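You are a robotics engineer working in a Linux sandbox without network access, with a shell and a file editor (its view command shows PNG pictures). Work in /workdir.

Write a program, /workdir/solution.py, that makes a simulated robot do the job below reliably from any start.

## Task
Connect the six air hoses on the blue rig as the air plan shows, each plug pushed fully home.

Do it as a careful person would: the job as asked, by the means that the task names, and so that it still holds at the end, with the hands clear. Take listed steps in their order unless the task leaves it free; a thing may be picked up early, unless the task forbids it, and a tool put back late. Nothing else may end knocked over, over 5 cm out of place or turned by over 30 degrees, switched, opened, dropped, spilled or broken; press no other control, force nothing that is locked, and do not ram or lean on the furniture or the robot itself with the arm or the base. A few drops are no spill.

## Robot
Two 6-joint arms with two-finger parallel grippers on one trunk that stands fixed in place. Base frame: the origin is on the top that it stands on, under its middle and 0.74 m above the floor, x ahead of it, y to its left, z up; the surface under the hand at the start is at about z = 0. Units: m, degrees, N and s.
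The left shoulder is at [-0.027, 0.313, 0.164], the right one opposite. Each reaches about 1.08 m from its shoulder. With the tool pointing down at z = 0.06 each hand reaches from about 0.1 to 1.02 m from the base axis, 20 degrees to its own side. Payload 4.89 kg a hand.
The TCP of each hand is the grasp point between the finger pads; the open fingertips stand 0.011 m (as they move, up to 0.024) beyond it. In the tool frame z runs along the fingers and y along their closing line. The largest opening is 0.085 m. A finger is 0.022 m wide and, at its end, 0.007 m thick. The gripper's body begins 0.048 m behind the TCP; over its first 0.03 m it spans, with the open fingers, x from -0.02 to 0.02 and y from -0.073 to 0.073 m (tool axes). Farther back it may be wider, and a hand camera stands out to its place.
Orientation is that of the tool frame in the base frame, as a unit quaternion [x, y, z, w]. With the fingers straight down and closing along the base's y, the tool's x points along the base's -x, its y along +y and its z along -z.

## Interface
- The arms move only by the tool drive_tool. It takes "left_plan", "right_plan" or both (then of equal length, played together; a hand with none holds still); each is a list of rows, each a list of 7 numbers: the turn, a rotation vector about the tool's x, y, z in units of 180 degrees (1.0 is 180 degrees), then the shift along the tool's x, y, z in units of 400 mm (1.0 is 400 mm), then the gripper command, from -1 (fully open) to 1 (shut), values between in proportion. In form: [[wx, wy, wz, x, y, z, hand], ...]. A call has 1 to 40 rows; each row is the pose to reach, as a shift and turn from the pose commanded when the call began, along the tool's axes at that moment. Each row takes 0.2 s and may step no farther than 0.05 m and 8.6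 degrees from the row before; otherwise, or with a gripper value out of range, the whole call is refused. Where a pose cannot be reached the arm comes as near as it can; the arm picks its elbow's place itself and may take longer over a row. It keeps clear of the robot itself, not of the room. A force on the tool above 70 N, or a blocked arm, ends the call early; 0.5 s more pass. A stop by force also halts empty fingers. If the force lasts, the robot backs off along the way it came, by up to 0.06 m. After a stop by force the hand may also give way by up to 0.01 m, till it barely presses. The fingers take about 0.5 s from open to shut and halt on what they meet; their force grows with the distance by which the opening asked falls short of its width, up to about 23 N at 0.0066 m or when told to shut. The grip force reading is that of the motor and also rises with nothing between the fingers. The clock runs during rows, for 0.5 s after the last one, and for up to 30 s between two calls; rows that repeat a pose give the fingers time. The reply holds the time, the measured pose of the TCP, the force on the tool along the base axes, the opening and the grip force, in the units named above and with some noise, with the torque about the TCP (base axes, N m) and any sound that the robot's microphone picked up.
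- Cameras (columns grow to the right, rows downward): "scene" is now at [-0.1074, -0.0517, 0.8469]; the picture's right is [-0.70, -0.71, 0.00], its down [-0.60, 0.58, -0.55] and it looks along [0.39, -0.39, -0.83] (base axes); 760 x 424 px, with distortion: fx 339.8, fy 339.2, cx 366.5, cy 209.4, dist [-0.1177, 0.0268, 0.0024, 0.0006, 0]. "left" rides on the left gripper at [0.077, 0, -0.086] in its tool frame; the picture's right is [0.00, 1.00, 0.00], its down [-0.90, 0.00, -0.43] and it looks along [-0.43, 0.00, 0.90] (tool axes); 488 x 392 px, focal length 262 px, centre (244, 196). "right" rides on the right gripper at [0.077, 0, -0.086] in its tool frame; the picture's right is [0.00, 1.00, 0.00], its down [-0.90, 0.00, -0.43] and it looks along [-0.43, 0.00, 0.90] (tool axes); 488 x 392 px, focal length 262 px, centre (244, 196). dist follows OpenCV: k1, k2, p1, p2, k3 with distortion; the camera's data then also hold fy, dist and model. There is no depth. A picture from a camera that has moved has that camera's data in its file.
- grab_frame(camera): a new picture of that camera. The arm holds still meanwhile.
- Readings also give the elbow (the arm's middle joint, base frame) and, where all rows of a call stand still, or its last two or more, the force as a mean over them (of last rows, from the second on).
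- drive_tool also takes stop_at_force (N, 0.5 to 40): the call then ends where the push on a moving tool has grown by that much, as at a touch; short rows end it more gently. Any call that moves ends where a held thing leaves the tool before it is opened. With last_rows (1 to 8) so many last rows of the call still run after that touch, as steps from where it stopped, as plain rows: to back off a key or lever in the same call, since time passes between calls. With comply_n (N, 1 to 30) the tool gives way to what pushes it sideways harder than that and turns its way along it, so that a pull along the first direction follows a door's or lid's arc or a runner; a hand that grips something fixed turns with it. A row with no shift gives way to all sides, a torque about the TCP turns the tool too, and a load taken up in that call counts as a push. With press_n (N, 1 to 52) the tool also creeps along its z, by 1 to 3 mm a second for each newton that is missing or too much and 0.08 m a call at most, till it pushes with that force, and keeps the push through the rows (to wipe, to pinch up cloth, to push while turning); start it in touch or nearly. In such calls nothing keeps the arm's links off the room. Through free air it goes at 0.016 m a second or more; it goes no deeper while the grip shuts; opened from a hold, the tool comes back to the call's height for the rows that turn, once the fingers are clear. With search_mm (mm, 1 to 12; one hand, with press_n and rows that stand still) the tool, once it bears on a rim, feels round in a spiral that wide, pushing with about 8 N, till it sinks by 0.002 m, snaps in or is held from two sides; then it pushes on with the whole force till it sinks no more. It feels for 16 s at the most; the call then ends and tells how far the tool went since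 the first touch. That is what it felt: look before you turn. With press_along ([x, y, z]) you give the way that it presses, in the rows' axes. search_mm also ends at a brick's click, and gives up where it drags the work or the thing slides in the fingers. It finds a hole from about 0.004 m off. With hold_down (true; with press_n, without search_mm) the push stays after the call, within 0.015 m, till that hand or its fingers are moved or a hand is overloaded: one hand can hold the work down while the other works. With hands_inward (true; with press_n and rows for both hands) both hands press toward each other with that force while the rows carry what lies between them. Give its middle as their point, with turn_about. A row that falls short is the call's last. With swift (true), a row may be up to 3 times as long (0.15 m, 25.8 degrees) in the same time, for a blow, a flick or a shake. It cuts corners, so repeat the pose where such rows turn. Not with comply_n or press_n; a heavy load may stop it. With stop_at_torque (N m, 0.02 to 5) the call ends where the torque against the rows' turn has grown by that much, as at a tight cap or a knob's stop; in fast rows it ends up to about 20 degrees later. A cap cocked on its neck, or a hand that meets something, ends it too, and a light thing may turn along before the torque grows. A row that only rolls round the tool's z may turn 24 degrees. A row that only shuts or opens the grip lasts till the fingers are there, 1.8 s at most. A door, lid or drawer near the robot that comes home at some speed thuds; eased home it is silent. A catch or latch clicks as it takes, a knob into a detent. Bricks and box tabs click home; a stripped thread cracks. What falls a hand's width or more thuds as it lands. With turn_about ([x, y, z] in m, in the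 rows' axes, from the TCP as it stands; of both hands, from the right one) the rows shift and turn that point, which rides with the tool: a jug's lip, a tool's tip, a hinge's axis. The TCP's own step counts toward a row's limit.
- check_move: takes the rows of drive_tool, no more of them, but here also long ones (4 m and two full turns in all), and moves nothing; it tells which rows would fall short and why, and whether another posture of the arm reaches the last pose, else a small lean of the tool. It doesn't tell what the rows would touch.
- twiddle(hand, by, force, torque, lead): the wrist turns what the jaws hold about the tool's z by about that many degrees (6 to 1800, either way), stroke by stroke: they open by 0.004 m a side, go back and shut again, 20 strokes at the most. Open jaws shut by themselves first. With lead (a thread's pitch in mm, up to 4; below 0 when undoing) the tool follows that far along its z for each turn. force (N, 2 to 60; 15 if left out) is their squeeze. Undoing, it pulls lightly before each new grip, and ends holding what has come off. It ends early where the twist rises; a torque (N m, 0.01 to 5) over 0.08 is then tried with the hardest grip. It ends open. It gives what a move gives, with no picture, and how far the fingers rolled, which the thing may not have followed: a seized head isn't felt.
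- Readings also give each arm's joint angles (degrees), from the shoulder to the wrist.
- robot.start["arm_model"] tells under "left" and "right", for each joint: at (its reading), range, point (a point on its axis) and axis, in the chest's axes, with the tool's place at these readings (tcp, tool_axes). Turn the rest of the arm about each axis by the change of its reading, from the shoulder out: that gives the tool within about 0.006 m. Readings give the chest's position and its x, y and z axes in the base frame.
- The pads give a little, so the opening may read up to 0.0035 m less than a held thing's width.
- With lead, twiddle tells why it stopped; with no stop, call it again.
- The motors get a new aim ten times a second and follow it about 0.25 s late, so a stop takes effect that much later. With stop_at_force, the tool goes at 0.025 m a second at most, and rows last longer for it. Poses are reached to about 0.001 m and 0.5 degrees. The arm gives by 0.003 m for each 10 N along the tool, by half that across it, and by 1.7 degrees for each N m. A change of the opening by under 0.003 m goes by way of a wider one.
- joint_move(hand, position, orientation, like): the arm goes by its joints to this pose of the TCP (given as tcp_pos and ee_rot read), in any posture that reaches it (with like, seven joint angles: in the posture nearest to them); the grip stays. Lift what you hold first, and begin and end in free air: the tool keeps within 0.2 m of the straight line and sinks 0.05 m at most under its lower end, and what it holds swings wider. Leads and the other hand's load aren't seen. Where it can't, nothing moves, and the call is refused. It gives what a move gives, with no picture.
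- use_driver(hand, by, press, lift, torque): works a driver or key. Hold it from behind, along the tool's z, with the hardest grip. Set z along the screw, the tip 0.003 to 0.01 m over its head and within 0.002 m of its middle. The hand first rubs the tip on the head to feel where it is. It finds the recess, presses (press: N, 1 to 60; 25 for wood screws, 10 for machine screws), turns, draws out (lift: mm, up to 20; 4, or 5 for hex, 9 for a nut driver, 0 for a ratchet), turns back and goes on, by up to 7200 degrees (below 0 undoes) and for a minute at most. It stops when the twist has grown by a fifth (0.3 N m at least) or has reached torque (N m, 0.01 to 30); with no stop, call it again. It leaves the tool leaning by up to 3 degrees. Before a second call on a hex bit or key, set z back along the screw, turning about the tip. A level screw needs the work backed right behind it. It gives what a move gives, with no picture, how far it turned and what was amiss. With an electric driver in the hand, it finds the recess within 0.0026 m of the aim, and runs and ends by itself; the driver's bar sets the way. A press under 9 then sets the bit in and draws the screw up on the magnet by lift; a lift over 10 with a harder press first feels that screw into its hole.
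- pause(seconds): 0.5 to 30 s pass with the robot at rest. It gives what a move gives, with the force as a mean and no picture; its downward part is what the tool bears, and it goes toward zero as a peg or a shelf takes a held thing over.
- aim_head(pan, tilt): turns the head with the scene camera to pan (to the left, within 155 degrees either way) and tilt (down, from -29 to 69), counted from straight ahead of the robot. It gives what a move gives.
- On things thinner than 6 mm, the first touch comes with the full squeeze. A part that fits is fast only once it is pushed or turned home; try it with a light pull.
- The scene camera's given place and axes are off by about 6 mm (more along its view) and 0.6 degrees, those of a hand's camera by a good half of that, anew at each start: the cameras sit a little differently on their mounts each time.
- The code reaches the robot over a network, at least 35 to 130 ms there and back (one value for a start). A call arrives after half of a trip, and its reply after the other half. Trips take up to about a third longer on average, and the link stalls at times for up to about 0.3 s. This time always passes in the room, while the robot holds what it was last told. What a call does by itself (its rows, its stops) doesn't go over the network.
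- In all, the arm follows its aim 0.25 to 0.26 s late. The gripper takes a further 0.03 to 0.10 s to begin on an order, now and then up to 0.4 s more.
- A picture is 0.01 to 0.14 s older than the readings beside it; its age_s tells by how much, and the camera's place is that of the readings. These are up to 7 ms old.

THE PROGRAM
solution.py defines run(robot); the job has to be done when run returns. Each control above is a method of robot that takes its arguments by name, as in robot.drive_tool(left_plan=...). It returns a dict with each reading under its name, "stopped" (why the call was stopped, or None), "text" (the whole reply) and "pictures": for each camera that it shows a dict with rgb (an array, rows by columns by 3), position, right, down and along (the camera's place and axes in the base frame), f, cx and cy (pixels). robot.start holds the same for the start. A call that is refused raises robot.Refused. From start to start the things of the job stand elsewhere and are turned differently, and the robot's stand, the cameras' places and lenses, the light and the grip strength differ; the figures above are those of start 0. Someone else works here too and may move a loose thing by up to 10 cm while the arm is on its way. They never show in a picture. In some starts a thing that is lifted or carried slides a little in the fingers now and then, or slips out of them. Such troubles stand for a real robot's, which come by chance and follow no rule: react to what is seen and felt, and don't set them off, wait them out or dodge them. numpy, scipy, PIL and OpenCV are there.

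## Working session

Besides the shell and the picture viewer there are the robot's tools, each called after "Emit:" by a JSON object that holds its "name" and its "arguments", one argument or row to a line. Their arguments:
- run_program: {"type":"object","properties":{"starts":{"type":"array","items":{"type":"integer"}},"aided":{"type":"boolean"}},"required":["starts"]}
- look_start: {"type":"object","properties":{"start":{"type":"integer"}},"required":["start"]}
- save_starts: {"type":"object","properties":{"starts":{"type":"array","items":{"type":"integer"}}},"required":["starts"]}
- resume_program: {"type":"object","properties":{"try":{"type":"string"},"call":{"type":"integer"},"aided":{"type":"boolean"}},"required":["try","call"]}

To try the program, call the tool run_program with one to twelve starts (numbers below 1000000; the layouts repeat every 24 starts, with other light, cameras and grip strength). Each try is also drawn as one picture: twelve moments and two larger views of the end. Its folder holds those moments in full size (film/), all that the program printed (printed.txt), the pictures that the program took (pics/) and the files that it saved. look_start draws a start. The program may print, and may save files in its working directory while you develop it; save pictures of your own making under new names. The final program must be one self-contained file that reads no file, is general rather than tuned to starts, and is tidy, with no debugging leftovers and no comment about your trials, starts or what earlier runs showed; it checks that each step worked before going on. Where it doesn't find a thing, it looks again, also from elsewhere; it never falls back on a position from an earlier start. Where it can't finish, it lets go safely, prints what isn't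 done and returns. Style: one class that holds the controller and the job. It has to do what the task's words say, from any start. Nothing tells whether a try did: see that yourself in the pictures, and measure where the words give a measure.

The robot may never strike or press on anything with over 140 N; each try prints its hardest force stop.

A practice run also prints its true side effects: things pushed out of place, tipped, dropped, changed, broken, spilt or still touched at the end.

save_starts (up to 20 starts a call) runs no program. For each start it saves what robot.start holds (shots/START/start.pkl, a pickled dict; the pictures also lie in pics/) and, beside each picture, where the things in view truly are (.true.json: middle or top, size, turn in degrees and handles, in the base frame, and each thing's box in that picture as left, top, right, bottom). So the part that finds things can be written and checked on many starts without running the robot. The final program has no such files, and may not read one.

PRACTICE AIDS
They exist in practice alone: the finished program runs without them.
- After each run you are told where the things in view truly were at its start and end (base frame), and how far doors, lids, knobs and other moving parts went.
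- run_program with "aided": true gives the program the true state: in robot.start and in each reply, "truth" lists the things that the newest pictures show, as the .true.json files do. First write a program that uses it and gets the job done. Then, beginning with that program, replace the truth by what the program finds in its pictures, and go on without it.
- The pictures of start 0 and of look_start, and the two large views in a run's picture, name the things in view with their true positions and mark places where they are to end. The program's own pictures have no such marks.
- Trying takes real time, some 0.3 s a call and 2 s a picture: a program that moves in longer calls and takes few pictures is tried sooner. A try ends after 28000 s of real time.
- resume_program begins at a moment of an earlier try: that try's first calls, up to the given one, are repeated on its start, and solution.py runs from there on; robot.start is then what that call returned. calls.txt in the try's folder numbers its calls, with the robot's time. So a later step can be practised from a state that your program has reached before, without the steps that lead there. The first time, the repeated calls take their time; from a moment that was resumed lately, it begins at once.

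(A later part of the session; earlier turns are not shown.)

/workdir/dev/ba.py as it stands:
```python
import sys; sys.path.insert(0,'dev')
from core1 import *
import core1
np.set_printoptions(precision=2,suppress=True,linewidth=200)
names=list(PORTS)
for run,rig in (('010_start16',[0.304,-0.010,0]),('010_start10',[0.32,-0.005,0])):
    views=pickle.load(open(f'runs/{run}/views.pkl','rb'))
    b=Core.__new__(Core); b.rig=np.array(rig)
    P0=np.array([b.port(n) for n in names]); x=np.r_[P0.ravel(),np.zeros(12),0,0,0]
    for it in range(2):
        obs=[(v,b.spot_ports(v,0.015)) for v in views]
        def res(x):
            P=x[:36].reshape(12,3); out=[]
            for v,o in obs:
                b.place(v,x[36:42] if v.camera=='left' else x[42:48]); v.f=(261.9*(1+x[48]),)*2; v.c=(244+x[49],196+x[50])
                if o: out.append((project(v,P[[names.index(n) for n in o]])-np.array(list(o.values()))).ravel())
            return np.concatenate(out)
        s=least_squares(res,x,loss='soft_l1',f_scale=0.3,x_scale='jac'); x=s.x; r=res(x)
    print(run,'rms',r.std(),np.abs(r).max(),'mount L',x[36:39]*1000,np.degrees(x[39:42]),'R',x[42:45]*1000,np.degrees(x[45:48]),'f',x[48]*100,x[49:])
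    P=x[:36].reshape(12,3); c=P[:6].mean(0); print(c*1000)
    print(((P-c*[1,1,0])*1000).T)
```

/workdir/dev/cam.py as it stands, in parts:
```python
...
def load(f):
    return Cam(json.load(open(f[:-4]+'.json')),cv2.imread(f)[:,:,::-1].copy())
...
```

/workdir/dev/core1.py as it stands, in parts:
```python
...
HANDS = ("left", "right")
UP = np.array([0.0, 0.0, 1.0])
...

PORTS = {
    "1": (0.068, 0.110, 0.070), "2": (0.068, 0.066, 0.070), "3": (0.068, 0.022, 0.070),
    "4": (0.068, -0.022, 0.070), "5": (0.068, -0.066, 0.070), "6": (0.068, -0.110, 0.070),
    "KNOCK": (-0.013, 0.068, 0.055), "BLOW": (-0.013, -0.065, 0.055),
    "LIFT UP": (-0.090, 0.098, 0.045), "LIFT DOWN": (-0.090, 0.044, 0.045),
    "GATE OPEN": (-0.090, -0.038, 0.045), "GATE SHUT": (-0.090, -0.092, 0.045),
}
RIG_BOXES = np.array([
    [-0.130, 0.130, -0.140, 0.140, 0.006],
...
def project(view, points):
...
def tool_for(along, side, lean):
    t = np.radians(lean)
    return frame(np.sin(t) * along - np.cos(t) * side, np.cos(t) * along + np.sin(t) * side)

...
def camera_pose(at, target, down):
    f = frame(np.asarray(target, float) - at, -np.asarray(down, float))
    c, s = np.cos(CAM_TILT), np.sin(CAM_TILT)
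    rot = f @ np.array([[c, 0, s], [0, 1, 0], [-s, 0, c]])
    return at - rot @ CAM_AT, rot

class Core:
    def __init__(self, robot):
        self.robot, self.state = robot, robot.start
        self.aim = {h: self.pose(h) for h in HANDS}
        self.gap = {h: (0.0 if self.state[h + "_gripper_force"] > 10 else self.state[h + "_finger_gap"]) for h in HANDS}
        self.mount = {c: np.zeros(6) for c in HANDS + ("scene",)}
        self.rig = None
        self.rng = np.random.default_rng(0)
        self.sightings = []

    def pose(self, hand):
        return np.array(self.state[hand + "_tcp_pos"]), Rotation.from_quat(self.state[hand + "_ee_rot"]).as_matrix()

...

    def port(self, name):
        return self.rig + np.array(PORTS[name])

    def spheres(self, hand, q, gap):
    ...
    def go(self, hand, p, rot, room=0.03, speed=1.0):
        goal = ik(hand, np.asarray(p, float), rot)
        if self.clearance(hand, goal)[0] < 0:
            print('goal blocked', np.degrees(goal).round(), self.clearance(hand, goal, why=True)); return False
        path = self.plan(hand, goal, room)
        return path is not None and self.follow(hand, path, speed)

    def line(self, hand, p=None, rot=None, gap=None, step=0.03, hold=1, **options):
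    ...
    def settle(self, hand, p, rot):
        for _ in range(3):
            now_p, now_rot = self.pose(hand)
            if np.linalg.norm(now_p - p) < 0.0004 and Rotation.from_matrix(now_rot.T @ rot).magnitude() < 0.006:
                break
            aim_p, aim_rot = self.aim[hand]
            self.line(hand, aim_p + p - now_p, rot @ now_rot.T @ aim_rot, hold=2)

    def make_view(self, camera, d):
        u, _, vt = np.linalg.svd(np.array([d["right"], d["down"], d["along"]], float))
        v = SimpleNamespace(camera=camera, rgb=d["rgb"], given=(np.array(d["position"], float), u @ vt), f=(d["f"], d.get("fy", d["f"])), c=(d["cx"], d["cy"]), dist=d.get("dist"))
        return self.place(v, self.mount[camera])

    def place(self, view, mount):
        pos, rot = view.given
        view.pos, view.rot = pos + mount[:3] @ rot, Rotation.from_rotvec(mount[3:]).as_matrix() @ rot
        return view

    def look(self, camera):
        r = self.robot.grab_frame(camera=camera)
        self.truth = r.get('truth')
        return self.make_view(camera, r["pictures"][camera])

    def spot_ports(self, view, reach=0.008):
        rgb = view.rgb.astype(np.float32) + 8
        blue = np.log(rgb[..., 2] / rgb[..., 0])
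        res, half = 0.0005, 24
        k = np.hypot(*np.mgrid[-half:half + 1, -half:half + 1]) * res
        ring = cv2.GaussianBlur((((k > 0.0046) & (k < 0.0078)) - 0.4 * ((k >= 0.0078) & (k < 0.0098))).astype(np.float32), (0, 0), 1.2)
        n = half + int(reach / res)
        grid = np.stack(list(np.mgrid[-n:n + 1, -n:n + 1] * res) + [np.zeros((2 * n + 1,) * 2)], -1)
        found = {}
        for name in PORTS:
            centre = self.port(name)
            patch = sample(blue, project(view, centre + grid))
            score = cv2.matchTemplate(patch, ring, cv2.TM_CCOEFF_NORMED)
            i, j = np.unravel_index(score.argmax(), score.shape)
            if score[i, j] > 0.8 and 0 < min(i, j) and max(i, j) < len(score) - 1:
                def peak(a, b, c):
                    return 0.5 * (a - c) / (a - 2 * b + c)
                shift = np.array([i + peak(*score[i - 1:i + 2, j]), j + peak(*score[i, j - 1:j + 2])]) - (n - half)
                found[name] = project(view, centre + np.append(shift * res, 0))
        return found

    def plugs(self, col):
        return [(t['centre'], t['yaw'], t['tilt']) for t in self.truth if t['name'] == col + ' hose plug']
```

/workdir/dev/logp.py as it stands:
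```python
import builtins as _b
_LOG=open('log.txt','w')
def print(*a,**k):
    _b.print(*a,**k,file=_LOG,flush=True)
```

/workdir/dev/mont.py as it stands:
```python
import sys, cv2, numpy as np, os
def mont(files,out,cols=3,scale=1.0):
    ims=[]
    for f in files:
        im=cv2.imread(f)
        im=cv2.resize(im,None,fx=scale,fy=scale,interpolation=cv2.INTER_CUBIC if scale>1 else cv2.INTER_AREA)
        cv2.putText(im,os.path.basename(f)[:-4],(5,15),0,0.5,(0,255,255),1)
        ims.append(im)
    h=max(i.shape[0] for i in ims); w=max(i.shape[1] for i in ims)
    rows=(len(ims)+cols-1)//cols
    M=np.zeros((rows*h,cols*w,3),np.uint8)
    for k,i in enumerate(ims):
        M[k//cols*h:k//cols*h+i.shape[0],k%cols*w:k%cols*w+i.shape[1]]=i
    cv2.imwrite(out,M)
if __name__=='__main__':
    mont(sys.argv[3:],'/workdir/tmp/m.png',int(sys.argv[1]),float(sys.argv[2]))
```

```bash
cd /workdir; sed -i 's/\[0.32,-0.005,0\]/[0.305,-0.01,0]/' dev/ba.py; cat >> dev/ba.py <<'EOF'
    k=0
    for v,o in obs:
        n=2*len(o); rr=r[k:k+n].reshape(-1,2); k+=n
        print(v.camera,len(o),rr.mean(0),rr.std(0),v.dist,end=' | ')
    print()
EOF
python3 dev/ba.py; cat runs/010_start16/pics/00[2-9]_left.json
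```

```text
010_start16 rms 0.42474884959097137 1.402857246519062 mount L [ 1.71  2.74 -6.12] [-0.28 -0.11 -0.26] R [ 1.05 -0.84 -1.28] [-0.01  0.25 -0.23] f -1.3161587582990326 [-1.19 -1.86]
[374.66  -9.69  70.28]
[[   0.06    0.05    0.06    0.01   -0.06   -0.12  -82.44  -82.48 -160.84 -160.89 -161.   -161.01]
 [ 111.93   67.13   22.38  -22.43  -67.18 -111.83   71.29  -65.19  100.93   45.87  -37.62  -92.61]
 [  70.08   70.23   70.19   70.25   70.43   70.53   53.96   53.94   43.66   43.7    43.81   43.95]]
left 11 [ 0.04 -0.23] [0.16 0.08] None | left 10 [ 0.19 -0.13] [0.1 0.2] None | left 10 [-0.14  0.04] [0.08 0.12] None | left 11 [-0.02 -0.14] [0.11 0.13] None | left 11 [-0.32 -0.03] [0.08 0.14] None | left 12 [-0.13  0.08] [0.06 0.12] None | left 10 [-0.21  0.23] [0.1 0.1] None | left 10 [ 0.2  -0.13] [0.08 0.1 ] None | left 10 [ 0.06 -0.05] [0.17 0.1 ] None | left 11 [0.17 0.19] [0.13 0.09] None | left 10 [ 0.28 -0.07] [0.15 0.06] None | left 12 [0.02 0.05] [0.07 0.08] None | left 10 [-0.09  0.15] [0.13 0.07] None | right 11 [-0.04  0.71] [0.08 0.05] None | right 11 [ 0.08 -0.04] [0.21 0.27] None | right 10 [1.12 0.49] [0.05 0.06] None | right 11 [1.02 0.33] [0.24 0.26] None | right 11 [-0.26 -0.1 ] [0.06 0.09] None | right 11 [-0.18 -0.92] [0.09 0.09] None | right 11 [-0.45 -1.27] [0.21 0.08] None | 
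010_start10 rms 0.288494864859089 1.1842322488125205 mount L [ 4.39 -2.45  3.31] [-0.17  0.03  0.23] R [-0.39 -2.86 -1.44] [-0.12 -0.09 -0.38] f -0.25360727708412995 [-0.39 -1.01]
[373.19  -9.96  69.84]
[[   0.26    0.13    0.01   -0.08   -0.13   -0.19  -81.02  -81.25 -158.06 -158.19 -158.34 -158.41]
 [ 110.19   66.08   22.    -22.05  -66.08 -110.15   70.23  -63.97   99.43   45.3   -36.78  -90.82]
 [  69.67   69.76   69.87   69.94   69.91   69.89   53.81   53.88   43.72   43.78   43.92   44.11]]
left 12 [ 0.01 -0.17] [0.06 0.1 ] None | left 12 [-0.24 -0.09] [0.05 0.09] None | left 12 [-0.16  0.01] [0.07 0.05] None | left 11 [-0.05  0.06] [0.05 0.05] None | left 12 [-0.17 -0.05] [0.04 0.07] None | left 11 [-0.12  0.24] [0.09 0.11] None | left 12 [ 0.22 -0.04] [0.04 0.06] None | left 12 [ 0.13 -0.07] [0.08 0.04] None | left 12 [ 0.09 -0.15] [0.05 0.09] None | left 12 [0.17 0.13] [0.11 0.06] None | left 12 [0.11 0.19] [0.06 0.05] None | right 12 [0.08 0.21] [0.03 0.09] None | right 12 [0.05 0.14] [0.09 0.15] None | right 12 [0.67 0.07] [0.06 0.06] None | right 10 [0.98 0.08] [0.1  0.08] None | right 12 [-0.41  0.1 ] [0.06 0.05] None | right 12 [-0.32 -0.54] [0.06 0.05] None | right 10 [-0.37 -0.56] [0.2  0.08] None | 
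{"position": [0.3127, -0.0096, 0.3783], "right": [-0.0037, 1.0, 0.0004], "down": [0.9993, 0.0036, 0.0379], "along": [0.0379, 0.0005, -0.9993], "f": 261.9, "cx": 244.0, "cy": 196.0, "age_s": 0.033}{"position": [0.1532, -0.0093, 0.2943], "right": [-0.0018, 1.0, -0.0018], "down": [0.818, 0.0026, 0.5752], "along": [0.5752, -0.0005, -0.818], "f": 261.9, "cx": 244.0, "cy": 196.0, "age_s": 0.031}{"position": [0.2234, 0.1132, 0.2949], "right": [0.8654, 0.5011, 0.0016], "down": [0.4103, -0.7104, 0.5719], "along": [0.2878, -0.4943, -0.8204], "f": 261.9, "cx": 244.0, "cy": 196.0, "age_s": 0.039}
```

```bash
cd /workdir; cat > dev/ba.py <<'EOF'
import sys; sys.path.insert(0,'dev')
from core1 import *
import core1
np.set_printoptions(precision=2,suppress=True,linewidth=200)
names=list(PORTS)
for run,rig in (('010_start16',[0.305,-0.010,0]),('010_start10',[0.305,-0.01,0])):
  for cam in HANDS:
   for fit_c in (0,1):
    views=[v for v in pickle.load(open(f'runs/{run}/views.pkl','rb')) if v.camera==cam]
    b=Core.__new__(Core); b.rig=np.array(rig)
    P0=np.array([b.port(n) for n in names]); x=np.r_[P0.ravel(),np.zeros(6),0,0,0]
    for it in range(2):
        obs=[(v,b.spot_ports(v,0.015)) for v in views]
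        def res(x):
            P=x[:36].reshape(12,3); out=[x[42:]*1e-3]
            for v,o in obs:
                b.place(v,x[36:42]); v.f=(261.9*(1+fit_c*x[42]),)*2; v.c=(243.5+fit_c*x[43],195.5+fit_c*x[44])
                if o: out.append((project(v,P[[names.index(n) for n in o]])-np.array(list(o.values()))).ravel())
            return np.concatenate(out)
        s=least_squares(res,x,loss='soft_l1',f_scale=0.3,x_scale='jac'); x=s.x; r=res(x)
    P=x[:36].reshape(12,3); c=P[:6].mean(0)
    print(run,cam,'rms %.3f'%r.std(),'mount',x[36:39]*1000,np.degrees(x[39:42]),'f %.2f'%(x[42]*100),x[43:],c*1000)
    if not fit_c: print(((P-c*[1,1,0])*1000).T)
EOF
python3 dev/ba.py
```

```text
010_start16 left rms 0.119 mount [ 1.47  1.27 -3.19] [ 0.12 -0.32  0.04] f -0.00 [-0. -0.] [373.23  -9.34  69.03]
[[  -0.56   -0.34   -0.09    0.12    0.33    0.53  -81.14  -80.43 -158.01 -157.73 -157.33 -157.05]
 [ 109.68   65.76   21.92  -21.97  -65.8  -109.59   69.31  -64.23   97.85   43.98  -37.71  -91.52]
 [  68.84   69.03   69.     69.     69.08   69.2    53.28   53.22   43.24   43.34   43.35   43.39]]
010_start16 left rms 0.117 mount [ 1.45  1.27 -3.38] [ 0.11 -0.21  0.02] f -0.13 [-0.55 -0.13] [373.38  -9.37  69.08]
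010_start16 right rms 0.122 mount [ 1.25 -0.25  0.54] [ 0.01 -0.02  0.15] f 0.00 [-0. -0.] [371.98  -8.63  70.54]
[[  -0.68   -0.42   -0.19    0.13    0.43    0.72  -81.24  -80.4  -158.27 -157.9  -157.48 -157.12]
 [ 109.81   65.85   21.96  -21.96  -65.87 -109.8    69.38  -64.37   97.77   43.91  -37.89  -91.81]
 [  70.45   70.62   70.68   70.56   70.51   70.43   54.63   54.68   45.11   44.8    44.95   44.81]]
010_start16 right rms 0.122 mount [1.19 0.02 0.17] [0.04 0.11 0.11] f -0.11 [-0.67  0.34] [372.14  -8.69  70.67]
010_start10 left rms 0.087 mount [ 4.39 -2.82  2.94] [-0.03  0.05  0.29] f 0.00 [-0.  0.] [373.38  -9.93  69.45]
[[   0.12    0.07   -0.     -0.03   -0.07   -0.09  -81.05  -81.14 -158.06 -158.13 -158.21 -158.24]
 [ 110.17   66.07   22.01  -22.04  -66.07 -110.13   70.12  -64.03   99.23   45.13  -36.92  -90.98]
 [  69.39   69.35   69.47   69.52   69.51   69.46   53.52   53.44   43.55   43.48   43.57   43.62]]
010_start10 left rms 0.087 mount [ 4.39 -2.83  2.95] [-0.02  0.03  0.3 ] f 0.04 [0.09 0.05] [373.35  -9.91  69.43]
010_start10 right rms 0.092 mount [-0.03 -1.95 -2.59] [-0.24 -0.05 -0.41] f 0.00 [0. 0.] [372.4   -9.92  70.2 ]
[[   0.14    0.14    0.04   -0.05   -0.09   -0.18  -80.92  -81.22 -157.96 -158.13 -158.34 -158.46]
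 [ 110.12   66.1    22.05  -22.01  -66.07 -110.19   70.31  -63.92   99.55   45.42  -36.68  -90.79]
 [  70.34   70.19   70.21   70.18   70.13   70.14   54.12   54.15   44.38   44.16   44.26   44.25]]
010_start10 right rms 0.091 mount [ 0.01 -2.02 -2.57] [-0.25 -0.11 -0.39] f -0.07 [ 0.32 -0.13] [372.44  -9.89  70.2 ]
```

```bash
cd /workdir; python3 - <<'EOF'
import re
s=open('dev/core1.py').read()
a=s.index('PORTS = {'); b=s.index('RIG_BOXES')
s=s[:a]+'''PORTS = {
    "1": (0.069, 0.110, 0.070), "2": (0.069, 0.066, 0.070), "3": (0.069, 0.022, 0.070),
    "4": (0.069, -0.022, 0.070), "5": (0.069, -0.066, 0.070), "6": (0.069, -0.110, 0.070),
    "KNOCK": (-0.012, 0.070, 0.054), "BLOW": (-0.012, -0.064, 0.054),
    "LIFT UP": (-0.089, 0.099, 0.044), "LIFT DOWN": (-0.089, 0.045, 0.044),
    "GATE OPEN": (-0.089, -0.037, 0.044), "GATE SHUT": (-0.089, -0.091, 0.044),
}
'''+s[b:]
s=s.replace('c=(d["cx"], d["cy"])','c=(d["cx"] - 0.5, d["cy"] - 0.5)')
s=s.replace('''    def port(self, name):
        return self.rig + np.array(PORTS[name])
''','''    def port(self, name, hand=None):
        fit = self.fit.get(hand)
        if fit is None:
            return self.rig + np.array(PORTS[name])
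        return fit[:3] + Rotation.from_rotvec(fit[3:]).apply(PORTS[name])
''').replace("self.sightings = []","self.sightings = []; self.fit = {}").replace("centre = self.port(name)","centre = self.port(name, view.camera)")
s+='''
    def calibrate(self, h, azs):
        views = []
        for az, el in azs:
            a = np.radians(az); e = np.radians(el); d = np.array([np.cos(a), np.sin(a), 0])
            t = self.rig + [-0.01, 0, 0.05] + 0.03 * d
            if self.go(h, *camera_pose(t + 0.3 * (UP * np.sin(e) - d * np.cos(e)), t, d - 0.2 * UP), room=0.05):
                views.append(self.look(h))
        x = np.r_[self.rig, np.zeros(9)]
        for _ in range(2):
            obs = [(v, self.spot_ports(v, 0.012)) for v in views]
            def res(x):
                self.fit[h] = x[:6]; out = [x[3:5] / 0.01, x[6:9] / 0.03, x[9:] / 0.05]
                for v, o in obs:
                    self.place(v, x[6:])
                    if o: out.append((project(v, [self.port(n, h) for n in o]) - np.array(list(o.values()))).ravel())
                return np.concatenate(out)
            x = least_squares(res, x, loss='soft_l1', f_scale=0.3, x_scale='jac').x; r = res(x)
        self.mount[h] = x[6:]
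        print('calib', h, r.std(), repr(x))
'''
open('dev/core1.py','w').write(s)
EOF
cat dev/logp.py dev/core1.py > solution.py; cat >> solution.py <<'EOF'
def azt(az,th): 
    a=np.radians(az); return tool_for(-UP,np.array([np.cos(a),np.sin(a),0]),th)
def run(robot):
    b=Core(robot); b.rig=np.array([0.304,-0.010,0]); h='left'; th=50
    b.calibrate(h,[(0,88),(0,55),(-60,55),(-120,70),(60,55)])
    c=np.array([0.159,0.149,0.007]); a=np.radians(-151); f=np.array([np.cos(a),np.sin(a),0])
    R=tool_for(f,UP,th)
    corner=c-0.018*f; corner[2]=0.001
    p=corner-R@np.array([-0.011,0,0.0245])
    sh=R.T@(c+0.001*f-p)
    b.line(h,gap=0.03)
    b.go(h,p+[0,0,0.08],R); b.line(h,p+[0,0,0.005]); b.line(h,p); b.settle(h,p,R); b.look(h)
    b.line(h,gap=0,hold=2); b.look(h)
    b.line(h,p+[0,0,0.16]); b.look(h); print(b.plugs('black'))
    port=b.port('2',h); R2=azt(240,th); p2=port-R2@sh
    b.go(h,p2+[0,0,0.12],R2,room=0.08); b.look(h); print(b.plugs('black'))
    b.go('right',*camera_pose(np.array([0.40,-0.22,0.22]),port+[-0.03,0,0.03],-UP))
    b.line(h,p2+[0,0,0.035]); b.settle(h,p2+[0,0,0.035],R2); b.look(h); print(b.plugs('black'),port); b.look('right')
    b.line(h,hold=0,press_n=12,search_mm=4,press_along=list(R2.T@-UP)); print(b.state['text'])
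    b.look(h); print(b.plugs('black')); b.look('right')
    print('depth',b.pose(h)[0]-p2)
EOF
```

```text
(no output)
```

Emit:
{"name": "run_program", "arguments": {
  "starts": [16],
  "aided": true
}}

```text
start 16: the program ran to its end; ended at 51 s after 33 calls; force stops 0; side effects: ar black hose a is still touched; ar black hose b is still touched; picture: runs/011_start16/film.png
truly, at the start (base frame, m): blue air hose middle [0.396, -0.291, 0.004]; blue hose plug middle [0.286, -0.286, 0.007], turned -81.0 degrees; blue hose plug middle [0.293, -0.331, 0.007], turned -81.0 degrees; black air hose middle [0.246, 0.207, 0.004]; black hose plug middle [0.136, 0.189, 0.007], turned -61.0 degrees; black hose plug middle [0.159, 0.149, 0.007], turned -61.0 degrees; green air hose middle [0.27, 0.361, 0.004]; yellow air hose middle [0.194, -0.311, 0.004]; orange air hose middle [0.218, -0.205, 0.004]; orange hose plug middle [0.121, -0.155, 0.007], turned -105.0 degrees; orange hose plug middle [0.109, -0.2, 0.007], turned -105.0 degrees; red air hose middle [0.348, 0.263, 0.004]; red hose plug middle [0.248, 0.308, 0.007], turned -102.0 degrees; red hose plug middle [0.239, 0.263, 0.007], turned -102.0 degrees; air plan middle [0.536, -0.028, 0.133], turned -90.0 degrees
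truly, at the end (base frame, m): blue air hose middle [0.396, -0.291, 0.004]; blue hose plug middle [0.286, -0.286, 0.007], turned -81.0 degrees; blue hose plug middle [0.293, -0.331, 0.007], turned -81.0 degrees; black air hose middle [0.368, 0.059, 0.191]; black hose plug middle [0.359, 0.07, 0.098], turned -34.0 degrees; black hose plug middle [0.373, 0.056, 0.08], turned -32.0 degrees; green air hose middle [0.27, 0.361, 0.004]; green hose plug middle [0.162, 0.382, 0.007], turned -89.0 degrees; green hose plug middle [0.163, 0.336, 0.007], turned -89.0 degrees; yellow air hose middle [0.194, -0.311, 0.004]; orange air hose middle [0.218, -0.205, 0.004]; orange hose plug middle [0.121, -0.155, 0.007], turned -105.0 degrees; orange hose plug middle [0.109, -0.2, 0.007], turned -105.0 degrees; red air hose middle [0.348, 0.263, 0.004]; red hose plug middle [0.248, 0.308, 0.007], turned -102.0 degrees; red hose plug middle [0.239, 0.263, 0.007], turned -102.0 degrees
```

```bash
cd /workdir; R=$(ls -d runs/* | tail -1); cut -c1-250 $R/log.txt | grep -v -e '^right_' -e ^chest | tail -42; tail -3 $R/calls.txt; python3 dev/mont.py 3 1 $(ls $R/pics/*.png | tail -6)
```

```text
drive left 7 t 5.4 err [ 0.8  0.6 -0. ] F [0.1, -0.6, -0.8]  gap 0.0852   real 0.7
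drive left 14 t 9.0 err [-0.4  0.3 -0.5] F [0.0, -0.3, 0.0]  gap 0.0852   real 1.1
drive left 12 t 12.2 err [-0.1  0.1  0.1] F [-0.4, -0.2, 0.0]  gap 0.0852   real 1.2
drive left 39 t 20.7 err [-0.2 -0.  -0.9] F [-0.1, 0.5, -0.1]  gap 0.0852   real 2.5
calib left 0.11087064342626143 array([ 3.04395423e-01, -9.74157363e-03, -1.07236211e-03,  3.72627979e-04,
        9.14324716e-04,  1.64661730e-04,  2.23286524e-03,  1.42701616e-03,
       -3.93957095e-03,  1.61842150e-03, -2.88074956e-03, -3.98208425e-03])
drive left 2 t 23.0 err [-0.2 -0.  -0.9] F [0.4, -1.3, -0.5] [-0.04, -0.05, 0.09] gap 0.0303   real 0.6
drive left 12 t 26.0 err [ 0.4 -0.1 -0.2] F [0.3, -0.3, 0.6]  gap 0.0303   real 1.1
drive left 4 t 27.4 err [-0.4 -0.3  0.1] F [0.7, -0.1, -0.7]  gap 0.0303   real 0.7
drive left 2 t 28.5 err [-0.4 -0.4  0. ] F [0.8, -0.3, -0.5]  gap 0.0303   real 0.4
drive left 3 t 29.7 err [ 0.5 -0.5  0.1] F [0.2, -0.7, 0.9] [-0.06, -0.04, 0.39] gap 0.0303   real 0.4
drive left 3 t 30.9 err [ 0.1 -0.7  0.4] F [0.0, -0.4, -0.2] [0.12, 0.07, -0.02] gap 0.0303   real 0.4
drive left 3 t 32.1 err [-0.3 -0.9 -0.5] F [0.4, 0.4, 0.4] [0.29, -0.19, 0.25] gap 0.0303   real 0.4
drive left 3 t 33.7 err [-0.3 -0.9 -0.5] F [0.3, 0.6, -0.2] [-0.01, -0.04, 0.13] gap 0.0141   real 0.7
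drive left 7 t 35.8 err [-0.1  0.2 -0.5] F [0.0, -0.2, 0.2]  gap 0.0141   real 1.4
[([0.166, 0.204, 0.017], -99.0, 60), ([0.159, 0.149, 0.168], -61.0, 90)]
drive left 20 t 40.6 err [-0.3 -0.5  0. ] F [-0.1, 0.5, -0.1]  gap 0.0141   real 3.5
[([0.365, 0.073, 0.164], -34.0, 17), ([0.373, 0.055, 0.19], -32.0, 1)]
goal blocked [-13.  20. 127.  51.  25.  -5.] {'walls': -0.032, 'shelf': 0.2, 'table': 0.082, 'card': 0.008, 'rig': 0.064, 'mast': 0.167, 'self': 0.14, 'fore': 0.171, 'other': 0.049}
drive left 4 t 42.1 err [ 0.3  0.3 -0.2] F [-0.8, -0.2, -0.2]  gap 0.0141   real 1.1
drive left 3 t 43.4 err [ 0.7  0.6 -0.3] F [0.3, -0.2, 0.3] [-0.06, 0.02, -0.03] gap 0.0141   real 0.7
drive left 3 t 44.6 err [ 0.1 -0.1 -0.4] F [-0.3, 0.3, 0.0] [0.0, -0.01, 0.14] gap 0.0141   real 0.7
drive left 3 t 45.8 err [ 0.6  0.3 -0.6] F [0.0, 0.7, -0.3] [0.16, 0.23, -0.07] gap 0.0141   real 0.8
[([0.364, 0.068, 0.1], -34.0, 18), ([0.373, 0.055, 0.105], -32.0, 1)] [0.37344854 0.05624372 0.06888912]
drive left 1 t 51.1 err [  0.1  -0.4 -25.8] F [0.5, 0.6, 1.3] [-0.25, 0.58, 3.52] gap 0.0141 stopped in row 1 (left hand): it sank and bears again, or is held from two sides; the commanded pose is now the measured one  real 3.9
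time: 51.1
left_tcp_pos: [0.3643, 0.0402, 0.1091]
left_ee_rot: [-0.471, 0.808, 0.18, 0.305]
left_contact_force: [0.5, 0.6, 1.3]
left_mean force: [-0.25, 0.58, 3.52]
left_wrist_torque: [0.02, -0.08, -0.03]
left_finger_gap: 0.0141
left_gripper_force: 41.6
left_joint angles: [52.8, 20.1, 0.0, 107.5, 108.1, 127.4, 120.0]
left_elbow: [0.1429, 0.2997, 0.5617]
left joints allow a turn about the tool's z of: [290.0, -50.0]
the left tool went since the first touch: [0.0, -0.0005, -0.0094]
head pan, tilt: [0.5, 61.1]
stopped in row 1 (left hand): it sank and bears again, or is held from two sides; the commanded pose is now the measured one
[([0.359, 0.07, 0.098], -34.0, 26), ([0.373, 0.056, 0.08], -32.0, 1)]
depth [-6.11487934e-05 -3.03889835e-04  9.51345895e-03]
31 51.1 s drive_tool
32 51.2 s grab_frame
33 51.3 s grab_frame
```

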